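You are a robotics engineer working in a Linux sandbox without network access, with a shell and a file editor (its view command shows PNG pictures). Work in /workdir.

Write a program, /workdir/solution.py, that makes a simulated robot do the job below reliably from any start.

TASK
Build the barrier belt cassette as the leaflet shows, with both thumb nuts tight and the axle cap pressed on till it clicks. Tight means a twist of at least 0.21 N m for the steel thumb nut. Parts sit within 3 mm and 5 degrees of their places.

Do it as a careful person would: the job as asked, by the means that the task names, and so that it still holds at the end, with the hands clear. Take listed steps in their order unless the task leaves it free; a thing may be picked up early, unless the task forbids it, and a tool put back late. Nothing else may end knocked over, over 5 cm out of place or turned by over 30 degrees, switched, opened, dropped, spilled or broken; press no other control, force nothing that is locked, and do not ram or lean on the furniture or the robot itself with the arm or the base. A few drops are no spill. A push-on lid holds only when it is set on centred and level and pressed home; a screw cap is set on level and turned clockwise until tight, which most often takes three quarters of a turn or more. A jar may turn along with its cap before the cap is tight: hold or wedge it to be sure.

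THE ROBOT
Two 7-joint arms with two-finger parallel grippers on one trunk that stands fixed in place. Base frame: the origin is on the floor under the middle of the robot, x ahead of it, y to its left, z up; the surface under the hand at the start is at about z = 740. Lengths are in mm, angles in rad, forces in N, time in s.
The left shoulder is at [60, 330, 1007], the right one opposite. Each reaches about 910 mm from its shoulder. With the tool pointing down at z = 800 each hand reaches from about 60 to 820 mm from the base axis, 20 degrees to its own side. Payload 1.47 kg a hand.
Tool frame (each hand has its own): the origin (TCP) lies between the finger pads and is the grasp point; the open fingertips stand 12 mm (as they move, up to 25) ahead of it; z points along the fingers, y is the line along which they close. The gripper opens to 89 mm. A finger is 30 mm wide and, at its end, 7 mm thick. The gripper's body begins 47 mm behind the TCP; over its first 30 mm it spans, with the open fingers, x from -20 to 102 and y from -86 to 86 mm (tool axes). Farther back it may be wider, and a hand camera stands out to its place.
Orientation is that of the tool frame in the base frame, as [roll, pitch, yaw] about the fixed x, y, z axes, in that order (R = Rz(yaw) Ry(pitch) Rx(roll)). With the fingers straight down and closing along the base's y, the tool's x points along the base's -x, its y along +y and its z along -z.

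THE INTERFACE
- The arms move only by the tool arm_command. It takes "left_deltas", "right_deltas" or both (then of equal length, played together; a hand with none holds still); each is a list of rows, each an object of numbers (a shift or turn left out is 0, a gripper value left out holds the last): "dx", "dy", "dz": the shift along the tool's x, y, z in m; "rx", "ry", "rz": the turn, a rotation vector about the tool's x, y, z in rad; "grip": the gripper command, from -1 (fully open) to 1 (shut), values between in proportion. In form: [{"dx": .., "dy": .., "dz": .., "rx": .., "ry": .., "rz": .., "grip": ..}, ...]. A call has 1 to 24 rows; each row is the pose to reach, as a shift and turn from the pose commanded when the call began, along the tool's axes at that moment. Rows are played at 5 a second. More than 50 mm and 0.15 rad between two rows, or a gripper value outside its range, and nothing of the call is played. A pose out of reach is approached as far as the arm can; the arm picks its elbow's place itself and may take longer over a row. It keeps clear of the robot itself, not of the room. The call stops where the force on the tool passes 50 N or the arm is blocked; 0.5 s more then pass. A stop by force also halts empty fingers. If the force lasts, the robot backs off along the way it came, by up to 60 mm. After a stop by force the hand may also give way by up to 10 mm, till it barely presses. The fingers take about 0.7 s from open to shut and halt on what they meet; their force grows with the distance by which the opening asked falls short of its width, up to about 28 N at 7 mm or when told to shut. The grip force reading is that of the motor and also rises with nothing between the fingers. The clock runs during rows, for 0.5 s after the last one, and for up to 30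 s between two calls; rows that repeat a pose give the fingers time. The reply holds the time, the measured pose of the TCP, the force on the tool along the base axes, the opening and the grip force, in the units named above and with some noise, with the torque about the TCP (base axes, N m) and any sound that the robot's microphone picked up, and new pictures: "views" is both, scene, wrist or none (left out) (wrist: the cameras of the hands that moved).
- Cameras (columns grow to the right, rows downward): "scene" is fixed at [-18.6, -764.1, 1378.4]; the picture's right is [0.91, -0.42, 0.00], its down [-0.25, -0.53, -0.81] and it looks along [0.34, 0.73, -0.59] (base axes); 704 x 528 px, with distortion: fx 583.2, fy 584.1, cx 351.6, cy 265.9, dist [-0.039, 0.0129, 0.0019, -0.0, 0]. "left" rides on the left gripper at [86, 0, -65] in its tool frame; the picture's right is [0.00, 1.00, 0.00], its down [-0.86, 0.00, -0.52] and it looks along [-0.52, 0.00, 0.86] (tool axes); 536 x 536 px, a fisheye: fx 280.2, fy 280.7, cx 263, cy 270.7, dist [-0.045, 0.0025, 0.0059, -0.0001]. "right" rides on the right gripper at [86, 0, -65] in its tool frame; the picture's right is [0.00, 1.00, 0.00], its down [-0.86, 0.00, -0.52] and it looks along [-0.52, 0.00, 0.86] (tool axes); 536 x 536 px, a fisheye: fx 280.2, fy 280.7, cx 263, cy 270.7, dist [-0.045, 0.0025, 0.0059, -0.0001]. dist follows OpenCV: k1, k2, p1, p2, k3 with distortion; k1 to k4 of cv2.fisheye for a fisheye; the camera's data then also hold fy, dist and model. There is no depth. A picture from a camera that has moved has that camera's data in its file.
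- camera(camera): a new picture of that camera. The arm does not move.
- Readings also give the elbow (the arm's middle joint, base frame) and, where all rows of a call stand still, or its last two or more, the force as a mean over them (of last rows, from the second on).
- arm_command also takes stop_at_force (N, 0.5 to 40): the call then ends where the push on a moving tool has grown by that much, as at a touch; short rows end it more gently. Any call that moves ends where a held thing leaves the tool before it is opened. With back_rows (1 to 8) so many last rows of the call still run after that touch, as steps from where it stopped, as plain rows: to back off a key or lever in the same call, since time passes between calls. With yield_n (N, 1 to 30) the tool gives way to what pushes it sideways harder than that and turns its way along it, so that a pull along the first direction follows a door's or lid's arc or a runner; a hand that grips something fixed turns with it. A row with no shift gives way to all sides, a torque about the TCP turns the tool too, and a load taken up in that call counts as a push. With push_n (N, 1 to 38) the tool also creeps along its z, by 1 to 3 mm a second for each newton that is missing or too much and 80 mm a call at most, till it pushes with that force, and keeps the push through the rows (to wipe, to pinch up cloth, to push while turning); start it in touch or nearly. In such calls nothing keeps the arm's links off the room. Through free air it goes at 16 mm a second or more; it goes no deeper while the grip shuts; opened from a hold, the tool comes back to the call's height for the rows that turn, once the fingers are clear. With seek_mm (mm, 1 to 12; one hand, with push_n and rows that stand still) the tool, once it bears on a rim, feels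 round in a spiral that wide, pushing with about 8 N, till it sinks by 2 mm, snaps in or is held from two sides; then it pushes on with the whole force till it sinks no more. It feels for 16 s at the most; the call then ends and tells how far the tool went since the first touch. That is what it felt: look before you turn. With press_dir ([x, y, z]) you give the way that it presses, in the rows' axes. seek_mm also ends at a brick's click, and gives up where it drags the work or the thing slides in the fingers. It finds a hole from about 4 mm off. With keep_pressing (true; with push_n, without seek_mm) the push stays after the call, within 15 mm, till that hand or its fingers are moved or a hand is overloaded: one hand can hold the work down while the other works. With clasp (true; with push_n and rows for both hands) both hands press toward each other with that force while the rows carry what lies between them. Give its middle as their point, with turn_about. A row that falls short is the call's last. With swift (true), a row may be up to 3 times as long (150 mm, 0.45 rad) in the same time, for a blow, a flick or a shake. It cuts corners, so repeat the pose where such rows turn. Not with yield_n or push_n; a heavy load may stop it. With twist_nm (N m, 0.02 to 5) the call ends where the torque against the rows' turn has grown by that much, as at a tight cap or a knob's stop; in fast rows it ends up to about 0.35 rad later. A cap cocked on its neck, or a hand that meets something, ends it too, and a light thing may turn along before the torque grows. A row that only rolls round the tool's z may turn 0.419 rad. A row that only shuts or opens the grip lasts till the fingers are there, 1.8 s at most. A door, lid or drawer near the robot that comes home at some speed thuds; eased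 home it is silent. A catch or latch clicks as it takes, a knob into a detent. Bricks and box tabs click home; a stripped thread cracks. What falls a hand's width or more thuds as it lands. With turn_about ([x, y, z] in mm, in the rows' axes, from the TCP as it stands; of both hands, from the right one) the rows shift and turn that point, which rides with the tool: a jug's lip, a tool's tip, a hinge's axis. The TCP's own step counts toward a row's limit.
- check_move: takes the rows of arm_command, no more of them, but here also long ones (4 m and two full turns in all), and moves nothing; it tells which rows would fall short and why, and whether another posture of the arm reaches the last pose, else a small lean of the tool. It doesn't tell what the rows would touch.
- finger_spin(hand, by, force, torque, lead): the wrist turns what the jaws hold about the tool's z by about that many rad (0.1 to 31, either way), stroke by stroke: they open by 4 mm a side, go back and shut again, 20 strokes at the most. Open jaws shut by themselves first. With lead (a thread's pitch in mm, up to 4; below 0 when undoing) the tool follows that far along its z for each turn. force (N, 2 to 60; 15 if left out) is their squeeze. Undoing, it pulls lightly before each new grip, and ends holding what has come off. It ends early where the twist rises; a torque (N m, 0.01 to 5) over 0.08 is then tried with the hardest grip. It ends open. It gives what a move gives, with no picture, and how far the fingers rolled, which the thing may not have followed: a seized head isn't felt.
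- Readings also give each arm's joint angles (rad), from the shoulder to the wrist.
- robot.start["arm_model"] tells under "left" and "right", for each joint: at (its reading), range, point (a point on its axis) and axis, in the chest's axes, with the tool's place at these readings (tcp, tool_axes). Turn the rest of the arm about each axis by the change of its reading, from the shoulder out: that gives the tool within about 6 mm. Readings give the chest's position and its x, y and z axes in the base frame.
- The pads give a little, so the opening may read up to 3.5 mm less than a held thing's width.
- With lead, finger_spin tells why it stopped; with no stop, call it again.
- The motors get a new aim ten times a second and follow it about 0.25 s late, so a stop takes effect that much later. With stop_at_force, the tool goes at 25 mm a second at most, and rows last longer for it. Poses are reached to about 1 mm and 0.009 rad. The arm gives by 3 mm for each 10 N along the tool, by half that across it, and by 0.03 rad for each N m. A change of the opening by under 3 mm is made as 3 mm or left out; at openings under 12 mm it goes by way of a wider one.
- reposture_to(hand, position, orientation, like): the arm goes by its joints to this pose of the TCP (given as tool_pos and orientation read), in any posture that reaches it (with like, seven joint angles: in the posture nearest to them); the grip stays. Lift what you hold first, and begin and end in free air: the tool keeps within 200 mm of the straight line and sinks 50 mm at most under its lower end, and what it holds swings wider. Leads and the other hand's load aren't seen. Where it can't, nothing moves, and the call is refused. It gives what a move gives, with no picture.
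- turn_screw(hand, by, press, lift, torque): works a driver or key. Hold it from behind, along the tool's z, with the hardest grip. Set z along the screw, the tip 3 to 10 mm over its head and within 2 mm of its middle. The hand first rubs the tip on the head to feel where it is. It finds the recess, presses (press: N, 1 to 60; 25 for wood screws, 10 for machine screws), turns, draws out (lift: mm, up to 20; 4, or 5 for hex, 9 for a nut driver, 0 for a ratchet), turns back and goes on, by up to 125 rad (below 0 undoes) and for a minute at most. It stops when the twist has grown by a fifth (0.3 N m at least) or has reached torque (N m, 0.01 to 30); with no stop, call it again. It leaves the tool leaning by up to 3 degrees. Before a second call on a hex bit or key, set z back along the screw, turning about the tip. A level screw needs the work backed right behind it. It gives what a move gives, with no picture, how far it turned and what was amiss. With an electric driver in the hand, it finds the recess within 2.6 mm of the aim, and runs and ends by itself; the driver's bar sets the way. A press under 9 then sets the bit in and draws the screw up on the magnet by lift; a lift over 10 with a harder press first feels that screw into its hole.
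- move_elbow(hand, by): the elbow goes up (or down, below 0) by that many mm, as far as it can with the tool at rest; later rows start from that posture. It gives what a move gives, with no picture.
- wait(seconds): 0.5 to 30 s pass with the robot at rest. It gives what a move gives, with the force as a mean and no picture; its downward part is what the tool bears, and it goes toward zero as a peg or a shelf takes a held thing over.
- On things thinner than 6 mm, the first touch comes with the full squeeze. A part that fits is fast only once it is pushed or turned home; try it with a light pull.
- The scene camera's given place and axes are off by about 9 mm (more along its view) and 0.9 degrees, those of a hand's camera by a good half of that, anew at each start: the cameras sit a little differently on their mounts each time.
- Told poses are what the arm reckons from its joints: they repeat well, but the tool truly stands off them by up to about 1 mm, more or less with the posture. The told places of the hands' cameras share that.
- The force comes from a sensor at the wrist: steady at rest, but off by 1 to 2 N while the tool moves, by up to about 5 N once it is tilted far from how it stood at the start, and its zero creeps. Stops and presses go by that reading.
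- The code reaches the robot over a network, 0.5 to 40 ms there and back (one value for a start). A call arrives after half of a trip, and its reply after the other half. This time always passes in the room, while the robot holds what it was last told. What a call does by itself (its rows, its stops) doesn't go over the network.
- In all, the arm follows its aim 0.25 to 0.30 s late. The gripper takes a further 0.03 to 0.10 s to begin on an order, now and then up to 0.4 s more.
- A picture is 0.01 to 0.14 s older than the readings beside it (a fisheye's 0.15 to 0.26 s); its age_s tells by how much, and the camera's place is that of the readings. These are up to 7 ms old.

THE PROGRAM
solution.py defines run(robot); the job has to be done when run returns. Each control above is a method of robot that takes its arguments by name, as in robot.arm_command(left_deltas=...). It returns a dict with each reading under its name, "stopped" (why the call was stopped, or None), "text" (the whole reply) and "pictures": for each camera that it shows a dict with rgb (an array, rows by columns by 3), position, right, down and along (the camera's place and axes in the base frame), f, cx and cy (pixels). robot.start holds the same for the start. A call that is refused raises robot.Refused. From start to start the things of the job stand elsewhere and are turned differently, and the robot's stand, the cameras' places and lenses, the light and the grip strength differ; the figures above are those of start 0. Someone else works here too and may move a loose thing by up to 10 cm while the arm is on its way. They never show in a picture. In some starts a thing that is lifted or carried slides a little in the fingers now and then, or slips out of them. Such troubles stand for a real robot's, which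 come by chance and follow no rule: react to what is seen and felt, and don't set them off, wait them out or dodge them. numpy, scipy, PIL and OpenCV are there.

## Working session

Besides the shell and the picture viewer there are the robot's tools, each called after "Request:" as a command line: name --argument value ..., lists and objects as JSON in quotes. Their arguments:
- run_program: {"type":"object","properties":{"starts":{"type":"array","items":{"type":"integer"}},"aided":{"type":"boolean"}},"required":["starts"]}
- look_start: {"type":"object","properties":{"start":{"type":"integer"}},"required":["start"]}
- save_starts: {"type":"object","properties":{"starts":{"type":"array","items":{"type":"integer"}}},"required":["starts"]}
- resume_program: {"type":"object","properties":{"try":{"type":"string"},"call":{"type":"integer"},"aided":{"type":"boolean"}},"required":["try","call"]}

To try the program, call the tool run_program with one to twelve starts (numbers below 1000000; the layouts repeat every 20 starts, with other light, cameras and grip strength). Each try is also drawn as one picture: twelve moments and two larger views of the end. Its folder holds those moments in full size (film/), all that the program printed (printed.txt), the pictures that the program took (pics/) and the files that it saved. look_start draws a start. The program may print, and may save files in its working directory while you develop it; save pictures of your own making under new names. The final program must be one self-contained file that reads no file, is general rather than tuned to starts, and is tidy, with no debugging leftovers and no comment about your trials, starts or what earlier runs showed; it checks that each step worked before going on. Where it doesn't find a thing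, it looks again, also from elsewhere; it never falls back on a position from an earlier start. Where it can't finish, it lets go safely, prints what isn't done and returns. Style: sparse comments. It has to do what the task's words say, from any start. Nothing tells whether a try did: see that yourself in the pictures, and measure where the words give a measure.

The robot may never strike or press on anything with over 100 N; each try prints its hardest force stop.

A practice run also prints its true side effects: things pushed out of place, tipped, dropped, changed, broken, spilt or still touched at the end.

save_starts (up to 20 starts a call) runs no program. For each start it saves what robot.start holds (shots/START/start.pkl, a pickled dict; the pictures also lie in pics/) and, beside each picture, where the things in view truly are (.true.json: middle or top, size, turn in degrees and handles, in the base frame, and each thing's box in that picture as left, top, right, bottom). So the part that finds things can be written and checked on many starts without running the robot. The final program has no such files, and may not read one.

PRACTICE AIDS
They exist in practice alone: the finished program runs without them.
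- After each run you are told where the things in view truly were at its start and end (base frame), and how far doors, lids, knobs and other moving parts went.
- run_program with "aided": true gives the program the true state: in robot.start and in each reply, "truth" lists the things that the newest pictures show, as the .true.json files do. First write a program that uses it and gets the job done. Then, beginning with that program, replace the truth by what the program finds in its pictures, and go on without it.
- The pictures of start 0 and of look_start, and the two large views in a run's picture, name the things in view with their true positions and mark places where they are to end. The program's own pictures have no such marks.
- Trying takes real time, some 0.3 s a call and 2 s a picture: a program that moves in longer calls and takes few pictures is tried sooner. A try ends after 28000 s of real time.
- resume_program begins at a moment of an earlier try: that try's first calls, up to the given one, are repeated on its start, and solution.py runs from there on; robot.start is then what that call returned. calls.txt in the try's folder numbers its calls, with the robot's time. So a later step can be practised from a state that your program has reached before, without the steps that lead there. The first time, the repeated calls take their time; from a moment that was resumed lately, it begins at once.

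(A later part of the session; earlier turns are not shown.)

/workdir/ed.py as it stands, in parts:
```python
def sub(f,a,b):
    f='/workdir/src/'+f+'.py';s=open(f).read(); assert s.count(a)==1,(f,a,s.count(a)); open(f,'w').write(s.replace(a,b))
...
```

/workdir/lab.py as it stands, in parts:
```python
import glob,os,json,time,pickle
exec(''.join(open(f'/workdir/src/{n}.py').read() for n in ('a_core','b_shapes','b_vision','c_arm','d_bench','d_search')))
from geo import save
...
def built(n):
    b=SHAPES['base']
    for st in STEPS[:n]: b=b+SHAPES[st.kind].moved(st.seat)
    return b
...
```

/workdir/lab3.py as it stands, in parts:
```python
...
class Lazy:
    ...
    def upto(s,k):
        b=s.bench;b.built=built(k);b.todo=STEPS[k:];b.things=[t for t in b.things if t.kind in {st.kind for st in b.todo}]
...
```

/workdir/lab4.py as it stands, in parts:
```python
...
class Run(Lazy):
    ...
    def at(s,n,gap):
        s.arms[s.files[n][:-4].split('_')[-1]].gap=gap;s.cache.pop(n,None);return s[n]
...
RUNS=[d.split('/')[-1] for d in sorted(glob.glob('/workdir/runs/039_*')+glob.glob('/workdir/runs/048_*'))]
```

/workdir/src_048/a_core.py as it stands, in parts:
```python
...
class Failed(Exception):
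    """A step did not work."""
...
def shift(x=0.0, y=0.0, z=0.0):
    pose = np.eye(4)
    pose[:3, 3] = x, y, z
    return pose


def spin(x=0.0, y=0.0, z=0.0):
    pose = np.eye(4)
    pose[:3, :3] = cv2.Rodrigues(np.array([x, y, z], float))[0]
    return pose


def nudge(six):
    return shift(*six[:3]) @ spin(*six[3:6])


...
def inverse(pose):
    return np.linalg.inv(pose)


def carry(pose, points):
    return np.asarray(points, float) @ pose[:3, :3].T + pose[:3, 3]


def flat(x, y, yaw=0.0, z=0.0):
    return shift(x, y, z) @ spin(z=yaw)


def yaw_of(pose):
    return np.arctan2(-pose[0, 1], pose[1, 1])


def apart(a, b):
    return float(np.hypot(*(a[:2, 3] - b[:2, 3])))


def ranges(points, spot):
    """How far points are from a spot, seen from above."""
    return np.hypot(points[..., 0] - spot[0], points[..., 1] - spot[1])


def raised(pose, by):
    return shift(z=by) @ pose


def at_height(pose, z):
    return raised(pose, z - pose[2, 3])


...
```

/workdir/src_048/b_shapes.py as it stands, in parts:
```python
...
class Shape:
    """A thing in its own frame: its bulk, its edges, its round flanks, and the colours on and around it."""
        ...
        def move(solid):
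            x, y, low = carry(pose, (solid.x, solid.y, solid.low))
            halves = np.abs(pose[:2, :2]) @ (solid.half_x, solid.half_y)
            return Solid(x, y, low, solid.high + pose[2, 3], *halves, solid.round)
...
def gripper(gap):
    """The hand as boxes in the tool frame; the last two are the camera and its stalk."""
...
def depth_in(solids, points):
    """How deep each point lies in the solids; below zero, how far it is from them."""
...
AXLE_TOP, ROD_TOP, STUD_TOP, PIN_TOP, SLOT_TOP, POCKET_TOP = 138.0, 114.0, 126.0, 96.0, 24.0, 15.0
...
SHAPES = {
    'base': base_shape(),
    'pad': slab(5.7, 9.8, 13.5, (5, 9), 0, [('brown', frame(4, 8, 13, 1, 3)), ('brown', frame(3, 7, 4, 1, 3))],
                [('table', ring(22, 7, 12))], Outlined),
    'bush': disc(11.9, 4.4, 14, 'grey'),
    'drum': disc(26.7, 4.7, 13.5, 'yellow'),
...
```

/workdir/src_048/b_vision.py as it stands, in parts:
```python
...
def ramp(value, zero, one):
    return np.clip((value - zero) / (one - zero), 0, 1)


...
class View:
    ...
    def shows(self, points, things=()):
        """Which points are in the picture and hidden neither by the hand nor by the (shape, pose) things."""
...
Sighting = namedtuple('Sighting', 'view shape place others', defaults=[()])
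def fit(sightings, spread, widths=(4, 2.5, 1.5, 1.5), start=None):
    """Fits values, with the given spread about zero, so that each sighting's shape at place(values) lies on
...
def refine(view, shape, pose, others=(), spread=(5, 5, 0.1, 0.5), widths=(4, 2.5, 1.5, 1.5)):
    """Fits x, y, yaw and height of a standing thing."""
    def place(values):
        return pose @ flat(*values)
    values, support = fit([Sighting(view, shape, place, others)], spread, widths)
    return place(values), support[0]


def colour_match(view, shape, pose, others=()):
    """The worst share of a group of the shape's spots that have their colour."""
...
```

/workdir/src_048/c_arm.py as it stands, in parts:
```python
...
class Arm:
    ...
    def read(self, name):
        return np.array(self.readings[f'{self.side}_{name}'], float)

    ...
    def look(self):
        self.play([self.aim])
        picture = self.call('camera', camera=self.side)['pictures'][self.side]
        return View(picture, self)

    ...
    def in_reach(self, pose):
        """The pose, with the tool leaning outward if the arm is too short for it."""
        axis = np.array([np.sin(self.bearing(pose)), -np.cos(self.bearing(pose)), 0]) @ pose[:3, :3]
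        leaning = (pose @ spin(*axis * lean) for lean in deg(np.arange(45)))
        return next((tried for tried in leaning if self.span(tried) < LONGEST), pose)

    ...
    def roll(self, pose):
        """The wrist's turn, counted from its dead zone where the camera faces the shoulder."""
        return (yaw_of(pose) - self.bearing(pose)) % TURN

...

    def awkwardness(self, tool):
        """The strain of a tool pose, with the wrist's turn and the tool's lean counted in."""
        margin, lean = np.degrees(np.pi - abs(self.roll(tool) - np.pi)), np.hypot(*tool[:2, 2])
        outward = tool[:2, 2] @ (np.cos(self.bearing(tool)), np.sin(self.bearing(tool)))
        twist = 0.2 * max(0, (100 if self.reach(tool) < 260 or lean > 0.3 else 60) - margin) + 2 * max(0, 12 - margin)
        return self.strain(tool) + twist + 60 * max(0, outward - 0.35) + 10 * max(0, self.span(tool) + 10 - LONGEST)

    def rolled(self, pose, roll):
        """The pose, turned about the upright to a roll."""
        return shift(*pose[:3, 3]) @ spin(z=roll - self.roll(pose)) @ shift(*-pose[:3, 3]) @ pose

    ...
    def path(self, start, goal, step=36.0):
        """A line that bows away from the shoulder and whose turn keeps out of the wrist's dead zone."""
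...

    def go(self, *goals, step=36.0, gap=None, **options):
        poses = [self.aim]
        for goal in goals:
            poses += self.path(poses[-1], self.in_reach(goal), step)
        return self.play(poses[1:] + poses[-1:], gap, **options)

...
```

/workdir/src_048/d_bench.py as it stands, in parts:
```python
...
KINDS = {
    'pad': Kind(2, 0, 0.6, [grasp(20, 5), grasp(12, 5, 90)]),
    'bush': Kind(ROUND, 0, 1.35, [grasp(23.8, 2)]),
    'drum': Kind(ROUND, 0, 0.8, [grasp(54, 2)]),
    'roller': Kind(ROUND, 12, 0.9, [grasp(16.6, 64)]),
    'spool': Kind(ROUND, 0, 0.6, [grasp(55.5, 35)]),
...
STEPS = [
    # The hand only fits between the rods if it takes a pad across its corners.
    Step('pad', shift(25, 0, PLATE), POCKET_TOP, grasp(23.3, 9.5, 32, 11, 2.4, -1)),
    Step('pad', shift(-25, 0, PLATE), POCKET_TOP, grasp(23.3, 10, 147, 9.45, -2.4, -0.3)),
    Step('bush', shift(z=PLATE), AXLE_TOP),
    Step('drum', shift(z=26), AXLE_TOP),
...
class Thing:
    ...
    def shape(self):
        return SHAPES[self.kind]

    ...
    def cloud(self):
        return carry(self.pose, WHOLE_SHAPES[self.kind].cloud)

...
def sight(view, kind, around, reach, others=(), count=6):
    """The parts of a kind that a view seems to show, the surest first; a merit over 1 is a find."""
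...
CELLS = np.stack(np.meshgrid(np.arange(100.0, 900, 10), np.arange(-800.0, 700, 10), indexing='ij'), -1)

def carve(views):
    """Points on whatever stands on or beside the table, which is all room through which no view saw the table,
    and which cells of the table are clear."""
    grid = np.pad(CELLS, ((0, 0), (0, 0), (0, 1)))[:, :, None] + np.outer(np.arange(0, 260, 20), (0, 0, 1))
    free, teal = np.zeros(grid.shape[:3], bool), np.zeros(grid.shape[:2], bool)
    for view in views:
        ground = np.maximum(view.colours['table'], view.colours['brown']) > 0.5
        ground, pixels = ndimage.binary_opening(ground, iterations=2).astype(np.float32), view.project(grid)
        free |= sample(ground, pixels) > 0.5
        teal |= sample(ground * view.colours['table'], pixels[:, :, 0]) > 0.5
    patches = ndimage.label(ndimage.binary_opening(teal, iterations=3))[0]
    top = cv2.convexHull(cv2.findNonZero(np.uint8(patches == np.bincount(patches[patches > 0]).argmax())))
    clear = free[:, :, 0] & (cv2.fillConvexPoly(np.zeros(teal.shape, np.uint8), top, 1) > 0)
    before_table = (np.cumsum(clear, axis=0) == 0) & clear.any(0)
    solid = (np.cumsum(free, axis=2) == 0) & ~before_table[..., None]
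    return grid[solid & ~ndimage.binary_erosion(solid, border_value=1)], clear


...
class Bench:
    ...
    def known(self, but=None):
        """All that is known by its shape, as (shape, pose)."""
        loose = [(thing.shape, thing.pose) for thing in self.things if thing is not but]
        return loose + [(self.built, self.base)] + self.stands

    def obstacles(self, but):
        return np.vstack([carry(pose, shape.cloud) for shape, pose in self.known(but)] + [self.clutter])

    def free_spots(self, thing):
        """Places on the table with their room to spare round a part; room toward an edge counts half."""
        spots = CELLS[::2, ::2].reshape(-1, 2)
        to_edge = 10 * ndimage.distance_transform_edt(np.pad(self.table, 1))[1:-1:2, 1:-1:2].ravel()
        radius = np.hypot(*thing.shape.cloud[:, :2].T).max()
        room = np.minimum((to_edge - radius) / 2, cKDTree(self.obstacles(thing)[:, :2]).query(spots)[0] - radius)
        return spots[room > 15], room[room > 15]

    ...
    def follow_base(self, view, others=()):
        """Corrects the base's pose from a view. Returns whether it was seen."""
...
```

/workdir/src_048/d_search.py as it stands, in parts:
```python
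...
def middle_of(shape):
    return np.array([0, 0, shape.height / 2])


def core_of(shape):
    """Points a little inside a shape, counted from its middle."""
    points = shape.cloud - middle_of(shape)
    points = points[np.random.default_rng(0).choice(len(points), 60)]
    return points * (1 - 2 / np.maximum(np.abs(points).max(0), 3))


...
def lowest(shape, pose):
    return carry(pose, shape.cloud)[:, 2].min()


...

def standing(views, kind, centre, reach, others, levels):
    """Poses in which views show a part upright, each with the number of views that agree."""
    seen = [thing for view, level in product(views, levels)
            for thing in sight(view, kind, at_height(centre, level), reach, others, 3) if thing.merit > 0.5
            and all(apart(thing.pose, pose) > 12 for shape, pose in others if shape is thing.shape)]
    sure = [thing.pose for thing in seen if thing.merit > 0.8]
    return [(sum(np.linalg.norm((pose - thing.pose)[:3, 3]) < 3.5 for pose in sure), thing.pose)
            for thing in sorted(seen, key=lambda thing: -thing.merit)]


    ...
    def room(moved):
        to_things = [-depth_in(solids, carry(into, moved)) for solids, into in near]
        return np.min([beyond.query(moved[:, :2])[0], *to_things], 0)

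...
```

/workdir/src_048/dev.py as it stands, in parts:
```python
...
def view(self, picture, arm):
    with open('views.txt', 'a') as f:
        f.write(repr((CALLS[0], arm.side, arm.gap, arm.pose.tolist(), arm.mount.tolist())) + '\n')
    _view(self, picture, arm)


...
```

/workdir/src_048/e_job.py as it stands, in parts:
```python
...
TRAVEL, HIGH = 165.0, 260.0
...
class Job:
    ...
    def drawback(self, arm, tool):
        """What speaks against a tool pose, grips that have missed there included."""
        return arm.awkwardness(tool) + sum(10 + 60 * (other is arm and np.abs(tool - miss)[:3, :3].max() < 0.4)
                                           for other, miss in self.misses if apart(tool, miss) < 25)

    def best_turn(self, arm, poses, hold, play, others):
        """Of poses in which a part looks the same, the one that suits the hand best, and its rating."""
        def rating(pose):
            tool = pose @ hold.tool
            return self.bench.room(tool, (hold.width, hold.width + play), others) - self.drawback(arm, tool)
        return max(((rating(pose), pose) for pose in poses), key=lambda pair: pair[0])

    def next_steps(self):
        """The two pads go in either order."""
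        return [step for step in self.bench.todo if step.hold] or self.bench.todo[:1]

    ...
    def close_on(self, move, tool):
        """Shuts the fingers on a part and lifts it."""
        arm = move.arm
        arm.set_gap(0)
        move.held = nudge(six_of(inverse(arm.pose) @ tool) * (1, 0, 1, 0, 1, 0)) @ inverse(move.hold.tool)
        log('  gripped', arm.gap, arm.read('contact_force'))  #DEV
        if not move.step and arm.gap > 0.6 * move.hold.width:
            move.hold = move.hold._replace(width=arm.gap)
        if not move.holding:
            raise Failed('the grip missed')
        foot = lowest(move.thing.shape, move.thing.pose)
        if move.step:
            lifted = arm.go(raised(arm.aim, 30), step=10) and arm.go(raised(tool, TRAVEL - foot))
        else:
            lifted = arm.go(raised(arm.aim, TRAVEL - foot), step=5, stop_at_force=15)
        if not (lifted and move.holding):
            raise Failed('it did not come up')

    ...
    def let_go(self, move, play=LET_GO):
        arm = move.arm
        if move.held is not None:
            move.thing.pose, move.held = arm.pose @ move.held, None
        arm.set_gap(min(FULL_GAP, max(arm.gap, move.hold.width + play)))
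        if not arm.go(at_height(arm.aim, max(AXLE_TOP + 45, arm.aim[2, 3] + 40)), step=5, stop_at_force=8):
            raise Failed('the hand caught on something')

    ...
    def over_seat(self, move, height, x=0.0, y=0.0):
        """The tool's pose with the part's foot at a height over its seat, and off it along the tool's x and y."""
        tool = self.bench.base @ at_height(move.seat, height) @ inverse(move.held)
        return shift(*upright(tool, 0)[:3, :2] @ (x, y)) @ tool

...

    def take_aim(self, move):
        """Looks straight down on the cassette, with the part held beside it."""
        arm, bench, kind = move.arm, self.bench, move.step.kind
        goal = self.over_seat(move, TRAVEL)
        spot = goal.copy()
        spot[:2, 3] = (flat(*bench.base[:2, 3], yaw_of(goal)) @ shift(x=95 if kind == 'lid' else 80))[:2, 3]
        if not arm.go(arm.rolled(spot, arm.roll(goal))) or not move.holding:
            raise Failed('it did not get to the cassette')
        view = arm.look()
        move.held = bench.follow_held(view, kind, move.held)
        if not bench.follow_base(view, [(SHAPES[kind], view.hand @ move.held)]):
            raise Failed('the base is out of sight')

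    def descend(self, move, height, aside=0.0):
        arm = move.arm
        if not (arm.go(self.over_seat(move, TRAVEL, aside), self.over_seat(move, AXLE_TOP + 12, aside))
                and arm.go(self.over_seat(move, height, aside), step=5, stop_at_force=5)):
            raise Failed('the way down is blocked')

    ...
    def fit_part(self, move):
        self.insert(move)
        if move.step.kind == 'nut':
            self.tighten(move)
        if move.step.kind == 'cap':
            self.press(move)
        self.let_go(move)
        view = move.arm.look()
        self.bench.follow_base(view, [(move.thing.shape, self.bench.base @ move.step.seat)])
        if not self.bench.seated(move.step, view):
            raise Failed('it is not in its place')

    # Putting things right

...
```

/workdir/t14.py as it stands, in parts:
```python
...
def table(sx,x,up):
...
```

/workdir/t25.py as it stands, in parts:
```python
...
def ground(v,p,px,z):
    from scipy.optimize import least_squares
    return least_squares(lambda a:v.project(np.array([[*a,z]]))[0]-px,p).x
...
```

View /workdir/v/c1.png

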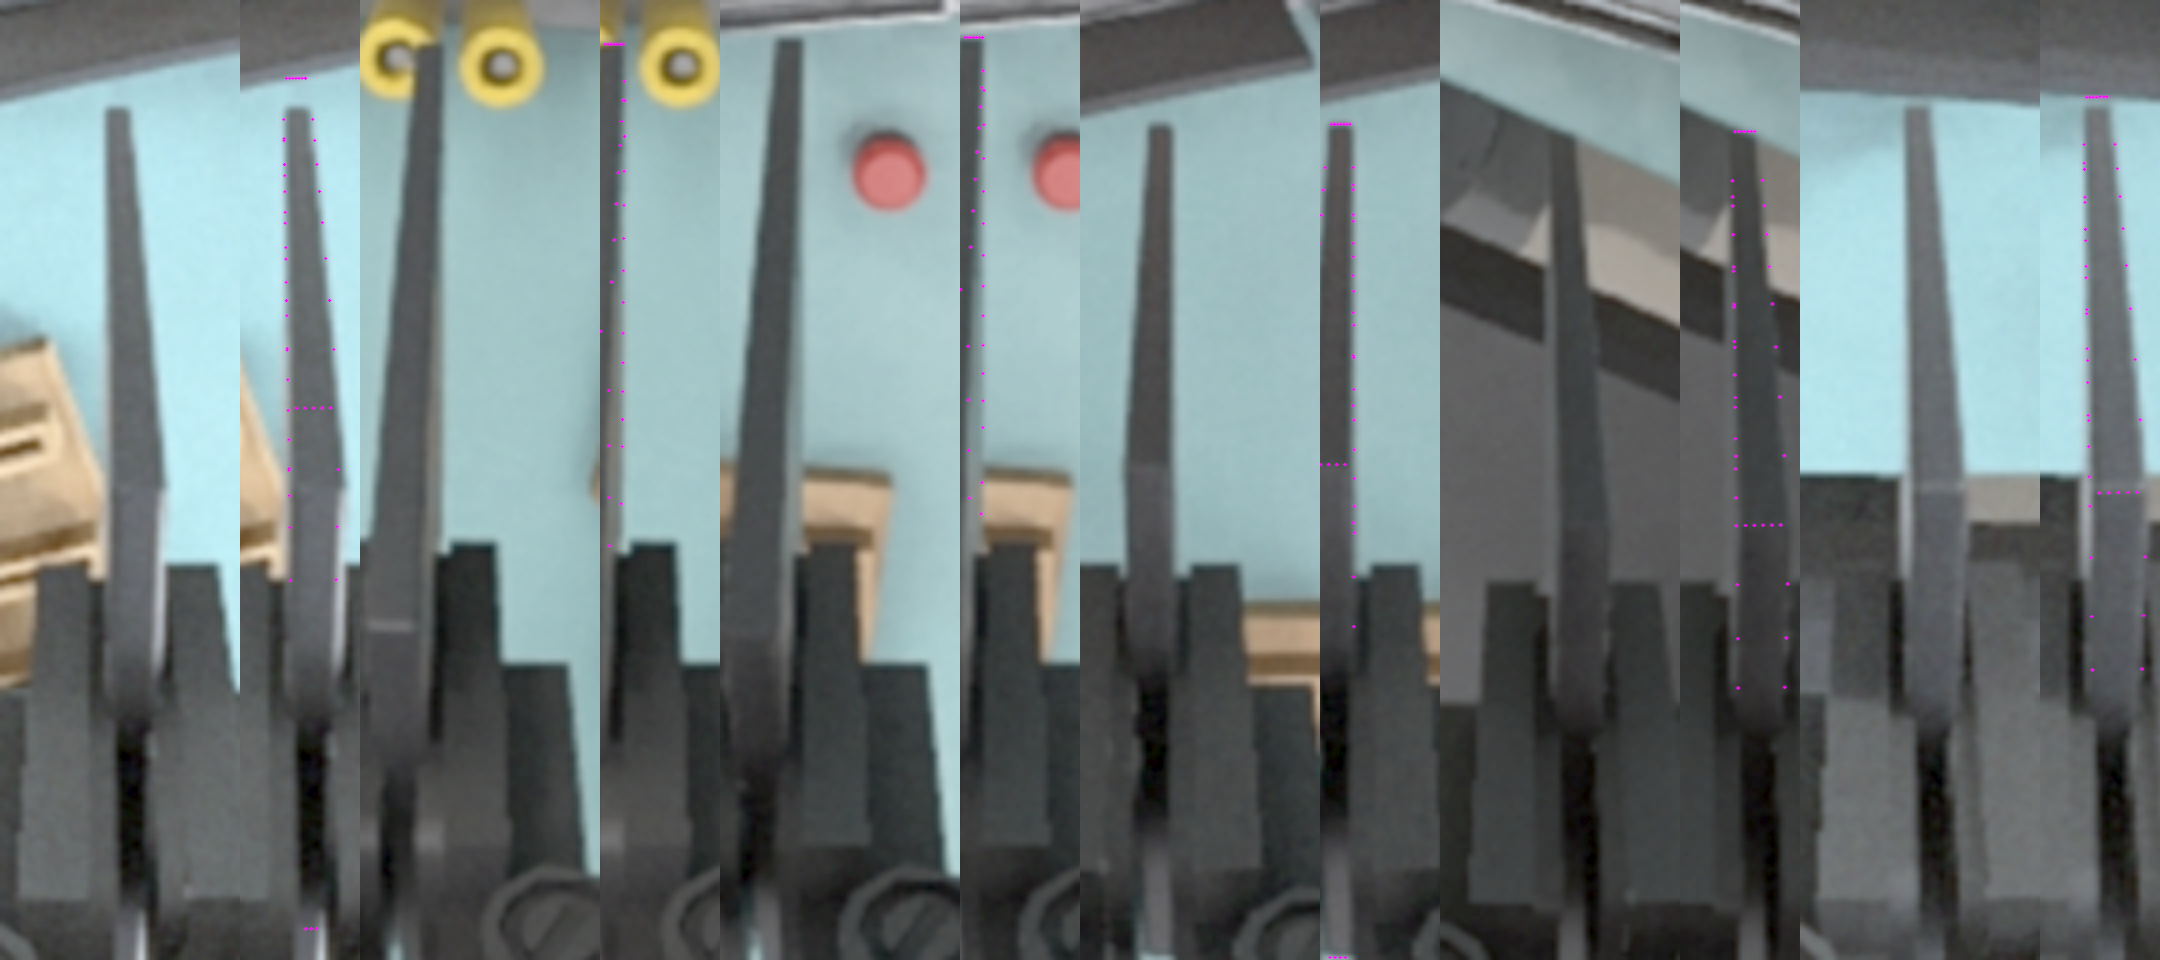

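```bash
cd /workdir && python3 - <<'E'
import numpy as np
def D(r,a,b):
    c=[l.split() for l in open(f'runs/{r}/calls.txt')]
    print(r,' '.join('%s%.1f'%('' if y[3]=='arm_command' else ('\n ' if y[3]=='camera' and 0 else '')+y[0]+y[3][0] if y[3]=='camera' else y[3][0],float(y[1])-float(x[1])) for x,y in zip(c[a:b],c[a+1:b+1])).replace('c0.0','c').replace('c0.1','c'))
D('048_start320',50,566)
D('048_start316',140,262)
D('048_start318',178,236)
E
```

```text
048_start320 7.8 r3.8 r1.9 1.6 0.7 57c 7.2 0.7 60c 2.0 1.4 1.3 1.6 4.8 0.8 67c 1.4 5.4 0.8 1.7 1.2 0.8 74c 1.2 1.0 1.0 1.1 5.4 1.6 0.7 82c 1.0 r2.7 1.2 0.7 87c 7.1 0.7 90c 2.0 1.2 1.4 1.5 5.2 0.8 97c 1.5 5.3 0.8 1.8 1.1 0.8 104c 1.2 1.2 0.7 108c 1.2 1.0 1.1 0.8 113c 1.2 1.0 1.0 1.1 5.4 1.6 0.7 121c 1.6 r2.7 1.2 0.8 126c 7.1 0.8 129c 2.4 1.2 1.6 1.6 4.9 0.8 136c 1.6 1.0 1.0 3.2 2.9 2.0 1.2 4.3 0.8 146c 1.3 r5.0 1.1 0.8 151c 7.3 0.8 154c 2.4 1.7 1.4 1.6 5.3 1.8 0.8 162c 1.6 1.0 1.0 3.1 3.0 2.0 1.1 4.4 0.8 172c 1.9 r3.4 r2.5 1.4 0.8 178c 3.7 0.8 181c 3.0 1.2 1.3 1.6 5.4 1.8 0.7 189c 1.8 2.6 1.0 3.1 3.8 2.0 1.1 4.2 0.8 199c 1.3 r3.5 1.2 0.8 204c 3.7 0.8 207c 3.0 1.2 1.5 1.6 2.6 1.5 214c 1.6 2.6 0.9 3.2 3.8 1.9 1.2 4.2 0.7 224c 1.7 r2.2 r3.6 1.1 0.8 230c 5.8 0.8 233c 2.6 1.7 1.6 1.6 5.3 2.0 0.8 241c 1.6 1.0 1.0 3.1 4.4 2.0 1.1 4.4 0.8 251c 1.8 r2.7 r2.8 1.9 0.8 257c 7.1 0.7 260c 2.4 1.2 1.3 1.6 2.0 0.7 267c 1.6 1.0 0.9 3.2 2.4 2.0 1.5 3.6 0.8 277c 1.9 r2.2 1.0 0.8 282c 3.4 0.8 285c 3.3 1.3 1.4 1.6 4.4 0.7 292c 1.4 2.0 0.9 3.2 4.4 2.0 1.1 4.2 0.8 302c 1.7 r3.5 1.2 0.7 307c 3.4 0.8 310c 3.3 1.1 1.4 1.6 2.9 0.8 317c 2.1 2.0 0.9 3.2 4.4 2.0 1.6 4.1 0.8 327c 1.6 r2.1 1.2 0.7 332c 3.4 0.8 335c 3.3 1.1 1.4 1.6 2.5 0.8 342c 1.9 1.3 1.0 3.2 5.0 1.9 1.2 4.2 0.7 352c 1.4 r1.7 1.0 0.8 357c 3.5 0.7 360c 3.2 1.2 1.4 1.5 2.2 0.8 367c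 1.5 1.4 1.0 3.1 5.0 2.1 1.2 4.1 0.8 377c 1.6 r3.0 r1.7 1.4 0.8 383c 3.6 0.7 386c 2.8 1.2 1.4 1.5 2.8 0.8 393c 1.7 5.3 0.8 1.0 3.2 0.9 1.9 0.9 4.0 0.8 404c 1.1 r2.5 2.0 0.7 409c 3.5 0.8 412c 2.9 1.3 1.4 1.6 3.0 0.7 419c 1.6 5.4 0.7 1.0 3.2 1.0 1.6 1.2 3.7 0.8 430c 1.1 r1.6 1.2 0.8 435c 3.6 0.7 438c 2.9 1.1 1.4 1.6 3.1 0.8 445c 1.7 5.4 0.7 1.0 3.2 1.0 1.8 1.2 4.0 0.7 456c 1.7 r2.5 r2.4 2.1 0.8 462c 7.0 0.7 465c 2.4 1.2 1.4 1.5 2.8 0.8 472c 2.3 1.0 0.9 3.2 1.6 1.9 1.6 2.8 0.8 482c 1.6 r3.7 0.9 0.8 487c 7.1 0.7 490c 2.4 1.1 1.4 1.6 3.2 0.7 497c 1.6 1.4 1.0 2.7 f63.1 f61.2 f45.2 1.0 2.6 0.7 508c 1.5 r4.1 1.1 0.8 513c 7.0 0.7 516c 2.4 1.4 1.3 1.6 3.0 0.7 523c 1.6 1.4 1.0 2.7 f61.7 f60.3 f43.4 1.0 2.5 0.8 534c 1.9 r2.7 r3.5 1.4 0.7 540c 6.9 0.8 543c 2.5 1.1 1.6 1.6 3.1 0.8 550c 1.6 1.0 1.0 2.7 1.7 1.0 1.4 2.1 3.4 1.2 1.1 2.4 0.8 564c 1.1 r3.3 r1.5
048_start316 1.5 3.2 1.4 2.3 0.9 1.4 r6.3 1.0 0.7 151c 3.0 0.7 154c 3.0 0.7 157c 3.0 0.7 160c 2.7 r5.2 0.9 0.8 165c 2.9 0.8 168c 2.9 0.8 171c 3.0 0.7 174c r11.0 1.3 1.4 9.6 1.2 0.9 5.4 1.9 1.4 1.3 r2.4 1.0 0.7 188c 3.0 0.7 191c 3.0 0.7 194c 2.9 0.8 197c r10.6 r3.2 1.3 1.4 9.6 1.4 1.0 5.3 2.0 1.3 r3.3 0.9 r2.4 0.9 0.8 213c 2.9 0.8 216c 2.9 0.8 219c 2.9 0.8 222c r11.0 1.3 1.4 9.6 1.0 1.0 5.3 2.0 1.3 1.8 r2.3 1.0 0.7 236c 3.0 0.7 239c 3.0 0.7 242c 3.0 0.7 245c r11.4 r3.3 1.0 1.3 9.7 1.5 0.9 5.4 1.9 1.3 1.4 r5.2 1.0 0.7 260c 3.0 0.7 263c
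048_start318 1.2 1.2 2.4 r3.4 1.2 r2.7 0.9 0.8 188c 3.0 0.8 191c 3.0 0.8 194c 3.0 0.8 197c r10.1 r3.4 1.0 2.6 7.2 1.0 3.9 1.4 1.6 r4.5 1.0 0.8 210c 3.0 0.7 213c 3.0 0.7 216c 3.0 0.8 219c 7.3 r1.4 1.6 2.6 7.2 0.9 4.0 1.4 1.6 r4.5 1.0 0.7 232c 3.0 0.7 235c 3.0 0.7
```

```bash
cd /workdir && cat > t80.py <<'E'
exec(open('/workdir/lab4.py').read())
def test(b,view,k,others):
    seat=b.base@STEPS[k].seat;shape=SHAPES['panel']
    if view.shows(carry(seat,[(-36,0,92),(36,0,92)]),others).mean()<1: return None
    out=[]
    for lean in (0,-.16,.16):
        start=seat@shift(z=abs(lean)*37)@spin(y=lean)
        v,s=fit([Sighting(view,shape,lambda v:start@nudge(v),others)],(.6,.6,1,.03,.015,.01),(4,2.5,1.5,1.5))
        out.append(s[0])
    pose,sup=refine(view,shape,seat,others,(0.6, 0.6, 0.03, 2))
    return 'k%d plain %.2f col %.2f | %.2f %.2f %.2f'%(k,sup,colour_match(view, Shape([], [], spots=shape.spots[:1]), pose, others),*out)
for run in RUNS:
    V=Run(run);b=V.bench;k=0;L=[]
    for a,n in zip(V.nums,V.nums[1:]):
        if abs(V.pos[a][2]-207.3)<1.6 and abs(V.pos[n][2]-325)<2 and np.hypot(*(V.pos[n][:2]-b.base[:2,3]))<35:
            v=V.at(n,4);held=[(SHAPES['panel'],v.hand@inverse(KINDS['panel'].holds[0].tool))]
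            V.upto(min(14,12+k));b.follow_base(v,held)
            for j in range(12,min(14,12+k)):
                r=test(b,v,j,[(built(j),b.base)]+held)
                if r: L.append('%d %s'%(n,r))
            k+=1
    print(run[-3:],' ;  '.join(L))
E
python3 t80.py
```

```text
300 484 k12 plain 0.84 col 1.00 | 0.87 0.43 0.38 ;  516 k12 plain 0.87 col 1.00 | 0.92 0.35 0.39 ;  516 k13 plain 0.84 col 1.00 | 1.00 0.44 0.46
301 485 k12 plain 0.85 col 1.00 | 0.97 0.67 0.58 ;  516 k12 plain 0.92 col 1.00 | 0.90 0.49 0.53 ;  516 k13 plain 0.77 col 1.00 | 0.95 0.40 0.44
302 528 k12 plain 0.77 col 1.00 | 0.87 0.49 0.59 ;  555 k12 plain 0.77 col 1.00 | 0.90 0.49 0.54 ;  555 k13 plain 0.87 col 1.00 | 0.97 0.57 0.51
303 764 k12 plain 0.16 col 0.00 | 0.34 0.28 0.36 ;  791 k12 plain 0.92 col 1.00 | 0.92 0.53 0.54 ;  791 k13 plain 0.27 col 0.04 | 0.37 0.23 0.22 ;  819 k12 plain 0.84 col 1.00 | 0.98 0.40 0.46 ;  819 k13 plain 0.89 col 1.00 | 0.94 0.51 0.51 ;  912 k12 plain 0.90 col 1.00 | 0.92 0.46 0.46 ;  912 k13 plain 0.87 col 1.00 | 0.90 0.49 0.47
304 604 k12 plain 0.69 col 1.00 | 0.89 0.51 0.49 ;  630 k12 plain 0.60 col 1.00 | 0.73 0.40 0.42 ;  630 k13 plain 0.90 col 1.00 | 1.00 0.65 0.39
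305 452 k12 plain 0.81 col 1.00 | 0.90 0.64 0.58 ;  479 k12 plain 0.84 col 1.00 | 0.96 0.49 0.46 ;  479 k13 plain 0.89 col 1.00 | 0.95 0.37 0.44
306 482 k12 plain 0.89 col 1.00 | 0.92 0.60 0.47 ;  509 k12 plain 0.90 col 1.00 | 0.85 0.49 0.53 ;  509 k13 plain 0.77 col 1.00 | 0.94 0.59 0.58
307 456 k12 plain 0.92 col 1.00 | 0.94 0.44 0.49 ;  483 k12 plain 0.85 col 1.00 | 0.87 0.37 0.44 ;  483 k13 plain 0.81 col 1.00 | 0.98 0.47 0.42
308 457 k12 plain 0.76 col 1.00 | 0.93 0.43 0.33 ;  490 k12 plain 0.79 col 1.00 | 0.91 0.35 0.35 ;  490 k13 plain 0.79 col 1.00 | 0.98 0.39 0.44
309 485 k12 plain 0.85 col 1.00 | 0.95 0.51 0.47 ;  512 k12 plain 0.85 col 1.00 | 0.90 0.42 0.48 ;  512 k13 plain 0.85 col 1.00 | 0.83 0.37 0.37
310 454 k12 plain 0.74 col 1.00 | 0.94 0.58 0.58 ;  481 k12 plain 0.65 col 1.00 | 0.84 0.41 0.51 ;  481 k13 plain 0.89 col 1.00 | 0.87 0.59 0.49
311 483 k12 plain 0.96 col 1.00 | 0.94 0.54 0.61 ;  514 k12 plain 0.96 col 1.00 | 0.96 0.42 0.39 ;  514 k13 plain 1.00 col 1.00 | 1.00 0.46 0.42
312 537 k12 plain 0.84 col 1.00 | 0.98 0.60 0.56 ;  564 k12 plain 0.89 col 1.00 | 0.92 0.47 0.55 ;  564 k13 plain 0.79 col 1.00 | 0.98 0.59 0.53
313 587 k12 plain 0.81 col 1.00 | 1.00 0.59 0.59 ;  614 k12 plain 0.84 col 1.00 | 0.96 0.49 0.46 ;  614 k13 plain 0.84 col 1.00 | 0.90 0.49 0.47
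314 589 k12 plain 0.63 col 1.00 | 0.81 0.55 0.46 ;  626 k12 plain 0.76 col 1.00 | 0.92 0.60 0.52 ;  626 k13 plain 0.81 col 1.00 | 0.97 0.65 0.59
315 577 k12 plain 0.87 col 1.00 | 0.92 0.44 0.49
316 
317 457 k12 plain 0.71 col 1.00 | 0.93 0.42 0.44 ;  484 k12 plain 0.87 col 1.00 | 0.87 0.37 0.35 ;  484 k13 plain 0.76 col 1.00 | 0.94 0.40 0.39
318 723 k12 plain 0.79 col 1.00 | 0.88 0.53 0.46 ;  749 k12 plain 0.81 col 1.00 | 0.98 0.46 0.51 ;  749 k13 plain 0.81 col 1.00 | 1.00 0.46 0.47
319 506 k12 plain 0.89 col 1.00 | 0.90 0.47 0.37 ;  533 k12 plain 0.98 col 1.00 | 0.87 0.40 0.39 ;  533 k13 plain 0.32 col 0.91 | 0.24 0.28 0.33
320 467 k12 plain 0.87 col 1.00 | 0.85 0.39 0.32 ;  494 k12 plain 0.94 col 1.00 | 0.94 0.39 0.47 ;  494 k13 plain 0.81 col 1.00 | 0.97 0.54 0.47
321 552 k12 plain 0.95 col 1.00 | 0.94 0.78 0.60 ;  583 k12 plain 0.95 col 1.00 | 0.95 0.54 0.54 ;  583 k13 plain 0.87 col 1.00 | 0.98 0.40 0.49
322 492 k12 plain 0.87 col 1.00 | 0.84 0.40 0.51
323 455 k12 plain 0.77 col 1.00 | 0.96 0.66 0.60 ;  484 k12 plain 0.82 col 1.00 | 0.89 0.40 0.42 ;  484 k13 plain 0.81 col 1.00 | 0.96 0.49 0.56
```

```bash
cd /workdir && cat > p.py <<'E'
from ed import *
# arm: the poses of a way
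sub('c_arm','''    def go(self, *goals, step=36.0, gap=None, **options):
        poses = [self.aim]
        for goal in goals:
            poses += self.path(poses[-1], self.in_reach(goal), step)
        return''','''    def way(self, goals, step):
        poses = [self.aim]
        for goal in goals:
            poses += self.path(poses[-1], self.in_reach(goal), step)
        return poses

    def go(self, *goals, step=36.0, gap=None, **options):
        poses = self.way(goals, step)
        return''')
sub('c_arm','''    def awkwardness(self, tool):''','''    def unease(self, spots):
        """How far spots lie outside the zone in which the arm moves freely, from 0 to 1."""
        own, other = ranges(spots, self.shoulder), ranges(spots, self.shoulder * (1, -1))
        return np.max([ramp(own, 300, 220), ramp(own, 580, 660), ramp(other, 340, 260)], 0)

    def awkwardness(self, tool):''')
# bench: maps for carrying
sub('d_bench','''def carve(views):''','''def cells_of(points):
    index = np.round((points[..., :2] - CELLS[0, 0]) / 10).astype(int).clip(0, np.subtract(CELLS.shape[:2], 1))
    return index[..., 0], index[..., 1]


def carve(views):''')
sub('d_bench','''    def free_spots(self, thing):
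''','''    def to_edge(self):
        return 10 * ndimage.distance_transform_edt(np.pad(self.table, 1))[1:-1, 1:-1]

    def hazards(self, thing):
        """How bad each cell is for a part to fall on: it may roll off, or end where no finger gets at it."""
        def near(things, reach):
            points = np.vstack([np.zeros((1, 3))] + [carry(pose, shape.cloud) for shape, pose in things])
            return ramp(cKDTree(points[:, :2]).query(CELLS)[0], reach, 10)
        return (1 + 4 * ramp(self.to_edge(), 130, 0) + 2 * near(self.known(thing), 70) + 2 * near(self.stands, 70)
                + 12 * near([(self.built, self.base)], 30))

    def skyline(self, thing):
        """For each cell, the top of what is on it or next to it; loose parts may have been moved a way."""
        points, tops = np.vstack([self.obstacles(thing), self.clutter + (0, 0, 20)]), np.full(self.table.shape, 20.0)
        np.maximum.at(tops, cells_of(points), points[:, 2])
        for other in self.things:
            if other is not thing and other.pose[2, 3] < 1:
                tops = np.maximum(tops, other.cloud[:, 2].max() * (ranges(CELLS, other.pose[:2, 3]) < 130))
        return ndimage.maximum_filter(tops, 5)

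    def free_spots(self, thing):
''')
sub('d_bench','''        spots = CELLS[::2, ::2].reshape(-1, 2)
        to_edge = 10 * ndimage.distance_transform_edt(np.pad(self.table, 1))[1:-1:2, 1:-1:2].ravel()
''','''        spots, to_edge = CELLS[::2, ::2].reshape(-1, 2), self.to_edge()[::2, ::2].ravel()
''')
E
python3 p.py && grep -n "def follow_held" -A48 src/d_bench.py | sed -n 10,50p
```

```text
263-        twist = {'pad': 0.01, 'lid': 0.03}.get(kind, 0.003)
264-        sink = {'panel': 2, 'pillar': 0.7, 'roller': 0.7, 'spool': 0.7}.get(kind, 0.1)
265-        values, support = fit(sightings, (1.2, 0.5, sink, 0.003, 0.005, twist), (5, 4, 2.5, 1.5, 1.5))
266-        log('  held', values * (1, 1, 1, 57, 57, 57), support)  #DEV
267-        if support[0] < 0.75 and kind != 'cap':
268-            slides = np.arange(0, min(30, SHAPES[kind].height / 2), 4)
269-            twists = np.linspace(-0.3, 0.3, 7) if kind in ('pad', 'lid') else [0]
270-            if KINDS[kind].turns == ROUND:
271-                shifts, spread = [0], (1, 0.5, 15, 0.003, 0.005, twist)
272-            else:
273-                shifts = -4, 0, 4
274-                spread = (3, 0.5, 3, 0.05, 0.1, 0.15) if kind == 'pad' else (3, 0.5, 15, 0.003, 0.02, 5 * twist)
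275-            slid, share = max((fit(sightings, spread, start=(x, 0, z, 0, 0, turn))
276-                               for x, z, turn in product(shifts, slides, twists)), key=lambda found: found[1][0])
277-            log('  slid', slid * (1, 1, 1, 57, 57, 57), share)  #DEV
278-            values = slid if share[0] > support[0] + 0.15 else values
279-        if kind != 'pad':
280-            return moved(values * (1, 1, 1, 0, 1, kind == 'lid'))
281-        # Between the rods the hand has no room to make up for a pad's tilt, and little for its turn.
282-        if np.linalg.norm(values[3:]) > 0.1:
283-            raise Failed('it has turned in the fingers')
284-        change = inverse(held) @ moved(values)
285-        return held @ flat(*change[:2, 3], yaw_of(change), change[2, 3])
286-
287-    def seated(self, step, view):
288-        shape = SHAPES[step.kind]
289-        seat, others = self.base @ step.seat, [(self.built, self.base)]
290-        pose, support = refine(view, shape, seat, others, (0.6, 0.6, 0.03, 2))
291-        colour = colour_match(view, Shape([], [], spots=shape.spots[:1]), pose, others)
292-        log('  seated', inverse(seat) @ pose, support, colour)  #DEV
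293-        least = {'pad': 0.88, 'panel': 0.97}.get(step.kind, 0.4)
294-        return support > 0.4 and colour > least and abs(pose[2, 3] - seat[2, 3]) < 4
295-
296-    def tick_off(self, step):
297-        self.built += SHAPES[step.kind].moved(step.seat)
298-        self.todo = [other for other in self.todo if other is not step]
```

```bash
cd /workdir && cat > p.py <<'E'
from ed import *
sub('d_bench','''            slid, share = max((fit(sightings, spread, start=(x, 0, z, 0, 0, turn))
                               for x, z, turn in product(shifts, slides, twists)), key=lambda found: found[1][0])
''','''            fits = [fit(sightings, spread, start=(x, 0, z, 0, 0, turn)) for x, z, turn in product(shifts, slides, twists)]
            slid, share = max(fits, key=lambda found: found[1][0] - min(0.07, abs(found[0][2]) / 100))
''')
sub('d_bench','''        least = {'pad': 0.88, 'panel': 0.97}.get(step.kind, 0.4)
        return support > 0.4 and colour > least and abs(pose[2, 3] - seat[2, 3]) < 4
''','''        least = {'pad': (0.4, 0.88), 'panel': (0.5, 0.97)}.get(step.kind, (0.4, 0.4))
        return support > least[0] and colour > least[1] and abs(pose[2, 3] - seat[2, 3]) < 4
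''')
# search: a part that is already fitted is no stray
sub('d_search','''def standing(views, kind, centre, reach, others, levels):
    """Poses in which views show a part upright, each with the number of views that agree."""
    seen = [thing for view, level in product(views, levels)
            for thing in sight(view, kind, at_height(centre, level), reach, others, 3) if thing.merit > 0.5
            and all(apart(thing.pose, pose) > 12 for shape, pose in others if shape is thing.shape)]
''','''def accounted_for(thing, others):
    """Whether a sighting is of a loose or fitted part that is known already."""
    core = carry(thing.pose, core_of(thing.shape) + middle_of(thing.shape))
    return any(shape is thing.shape and apart(thing.pose, pose) < 12
               or np.mean(depth_in(shape.solids, carry(inverse(pose), core)) > -1) > 0.6 for shape, pose in others)


def standing(views, kind, centre, reach, others, levels):
    """Poses in which views show a part upright, each with the number of views that agree."""
    seen = [thing for view, level in product(views, levels)
            for thing in sight(view, kind, at_height(centre, level), reach, others, 3)
            if thing.merit > 0.5 and not accounted_for(thing, others)]
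''')
# job
sub('e_job','''    def best_turn(self, arm, poses, hold, play, others):
        """Of poses in which a part looks the same, the one that suits the hand best, and its rating."""
        def rating(pose):
            tool = pose @ hold.tool
            return self.bench.room(tool, (hold.width, hold.width + play), others) - self.drawback(arm, tool)
        return max(((rating(pose), pose) for pose in poses), key=lambda pair: pair[0])
''','''    def best_turn(self, arm, poses, hold, play, others):
        """Of poses in which a part looks the same, the one that suits the hand best, and its rating.
        At a seat it is best to have the camera's side toward the axle, for the shortest way over the cassette."""
        def rating(pose):
            tool = pose @ hold.tool
            inward = tool[:2, 0] @ (self.bench.base - pose)[:2, 3] * (apart(pose, self.bench.base) < 71)
            return (self.bench.room(tool, (hold.width, hold.width + play), others) - self.drawback(arm, tool)
                    + inward / 25)
        return max(((rating(pose), pose) for pose in poses), key=lambda pair: pair[0])
''')
sub('e_job','''        foot = lowest(move.thing.shape, move.thing.pose)
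        if move.step:
            lifted = arm.go(raised(arm.aim, 30), step=10) and arm.go(raised(tool, TRAVEL - foot))
        else:
            lifted = arm.go(raised(arm.aim, TRAVEL - foot), step=5, stop_at_force=15)
''','''        if move.step:
            lifted = arm.go(raised(arm.aim, 30), step=10)
        else:
            lifted = arm.go(raised(arm.aim, TRAVEL - lowest(move.thing.shape, move.thing.pose)), step=5, stop_at_force=15)
''')
sub('e_job','''    def take_aim(self, move):
        """Looks straight down on the cassette, with the part held beside it."""
        arm, bench, kind = move.arm, self.bench, move.step.kind
        goal = self.over_seat(move, TRAVEL)
        spot = goal.copy()
        spot[:2, 3] = (flat(*bench.base[:2, 3], yaw_of(goal)) @ shift(x=95 if kind == 'lid' else 80))[:2, 3]
        if not arm.go(arm.rolled(spot, arm.roll(goal))) or not move.holding:
            raise Failed('it did not get to the cassette')
''','''    def detour(self, move, goal):
        """The way to a pose that passes over the safest ground."""
        arm = move.arm
        poses = arm.way([goal], 28)
        line, bulge = np.array(poses)[:, :2, 3], np.sin(np.linspace(0, np.pi, len(poses)))[:, None]
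        bows = [bow for bow in product(range(-200, 201, 20), repeat=2) if np.hypot(*bow) <= apart(arm.aim, goal)]
        ways = line + bulge * np.array(bows)[:, None]
        middles, lengths = (ways[:, 1:] + ways[:, :-1]) / 2, np.linalg.norm(np.diff(ways, axis=1), axis=2)
        costs = (self.bench.hazards(move.thing)[cells_of(middles)] + 20 * arm.unease(middles)) * lengths
        shifts = ways[costs.sum(1).argmin()] - line
        return arm.way([arm.rolled(shift(*by) @ pose, arm.roll(pose)) for by, pose in zip(shifts, poses)][1:], 36)

    def bring(self, move, goal):
        """Carries a part as low as is safe, so that it falls softly and within reach if it slips out."""
        arm, tops, poses = move.arm, self.bench.skyline(move.thing), self.detour(move, goal)
        bulk = np.vstack([Shape(gripper(arm.gap), []).cloud, carry(move.held, move.thing.shape.cloud)])
        clouds = np.array([carry(pose, bulk) for pose in poses])
        heights = np.array(poses)[:, 2, 3] + (tops[cells_of(clouds)] - clouds[..., 2]).max(1) + 20
        heights[0], heights[-1] = max(heights[0], arm.aim[2, 3]), goal[2, 3]
        heights = np.minimum(ndimage.maximum_filter1d(heights, 3), goal[2, 3])
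        goals = [at_height(pose, z) for pose, z in zip(poses, heights)]
        log('  bring', ' '.join('%.0f,%.0f,%.0f' % tuple((pose @ move.held)[:3, 3]) for pose in goals))  #DEV
        if not (arm.go(*goals[:-1], goal) and move.holding):
            raise Failed('it did not get to the cassette')

    def lookout(self, move, tool):
        """The tool's pose beside the cassette, turned alike, from which the camera looks straight down on it."""
        spot, aside = tool.copy(), 95 if move.thing.kind == 'lid' else 80
        spot[:2, 3] = carry(flat(*self.bench.base[:2, 3], yaw_of(tool)), (aside, 0, 0))[:2]
        return move.arm.rolled(spot, move.arm.roll(tool))

    def take_aim(self, move):
        arm, bench, kind = move.arm, self.bench, move.step.kind
        self.bring(move, self.lookout(move, self.over_seat(move, TRAVEL)))
''')
sub('e_job','''        if not (arm.go(self.over_seat(move, TRAVEL, aside), self.over_seat(move, AXLE_TOP + 12, aside))
''','''        self.bring(move, self.over_seat(move, TRAVEL, aside))
        if not (arm.go(self.over_seat(move, AXLE_TOP + 12, aside))
''')
sub('e_job','''        self.let_go(move)
        view = move.arm.look()
''','''        self.let_go(move)
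        if move.step.kind == 'panel':
            # Edge on, a panel that sticks with one corner up looks like one that is in.
            above = raised(move.arm.aim, TRAVEL + move.hold.tool[2, 3] - move.arm.aim[2, 3])
            move.arm.go(above, self.lookout(move, above))
        view = move.arm.look()
''')
E
python3 p.py && sed -n '/def tighten/,/def press/p;/def fit_part/,/# Putting/p;/def do_next/,$p' src/e_job.py
```

```text
    def tighten(self, move):
        arm = move.arm
        for _ in range(6):
            reply = arm.call('finger_spin', hand=arm.side, by=31, force=15, torque=0.27, lead=1.25)
            arm.resync()
            log('  spun', inverse(self.bench.base) @ arm.pose @ move.held, arm.gap)  #DEV
            if 'torque asked' in reply['text']:
                return
            if arm.gap < move.hold.width / 2:
                raise Failed('it has fallen off the stud')
        raise Failed('it does not get tight')

    def press(self, move):
    def fit_part(self, move):
        self.insert(move)
        if move.step.kind == 'nut':
            self.tighten(move)
        if move.step.kind == 'cap':
            self.press(move)
        self.let_go(move)
        if move.step.kind == 'panel':
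            # Edge on, a panel that sticks with one corner up looks like one that is in.
            above = raised(move.arm.aim, TRAVEL + move.hold.tool[2, 3] - move.arm.aim[2, 3])
            move.arm.go(above, self.lookout(move, above))
        view = move.arm.look()
        self.bench.follow_base(view, [(move.thing.shape, self.bench.base @ move.step.seat)])
        if not self.bench.seated(move.step, view):
            raise Failed('it is not in its place')

    # Putting things right
    def do_next(self):
        bench, self.misses = self.bench, []
        kind, give_up = bench.todo[0].kind, self.busy.time + PATIENCE
        strays = [thing for thing in bench.stock(kind) if not thing.ready]
        place = next((thing.pose for thing in strays + bench.stock(kind)), bench.base)
        bench.forget(*strays)
        for _ in range(12):
            if self.busy.time > give_up:
                break
            stray = None
            if bench.lacks(kind):
                views, centre = self.look_round(place)
                if self.fell_into_place(kind, views):
                    return
                stray = self.find(kind, place, views, centre)
            move = self.next_move(kind, stray)
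            log(len(STEPS) - len(bench.todo), kind, move.step and move.step.seat[:2, 3], move.arm.side, move.thing.pose, move.arm.readings['time_s'])  #DEV
            try:
                if move.push is not None:
                    place = self.shove(move)
                    continue
                (self.pick if move.step else self.take_up)(move)
                if move.step:
                    self.fit_part(move)
                    return bench.tick_off(move.step)
                place = self.set_down(move)
            except Failed as trouble:
                log('  TROUBLE', trouble, move.arm.pose, move.arm.gap, move.arm.read('contact_force'))  #DEV
                move.arm.look()  #DEV
                place = self.back_off(move)
            finally:
                bench.forget(move.thing)
        raise Stuck(f'the {kind} does not go into its place')

    def clear_away(self):
        for arm in sorted(self.arms, key=lambda arm: arm is not self.busy):
            arm.rise(HIGH)
            arm.park()


def run(robot):
    job = Job(robot)
    try:
        job.survey()
        while job.bench.todo:
            job.do_next()
    except (Failed, Stuck) as trouble:
        print(f'Stopped: {trouble}. Not fitted: {", ".join(step.kind for step in job.bench.todo)}.')
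    job.clear_away()
```

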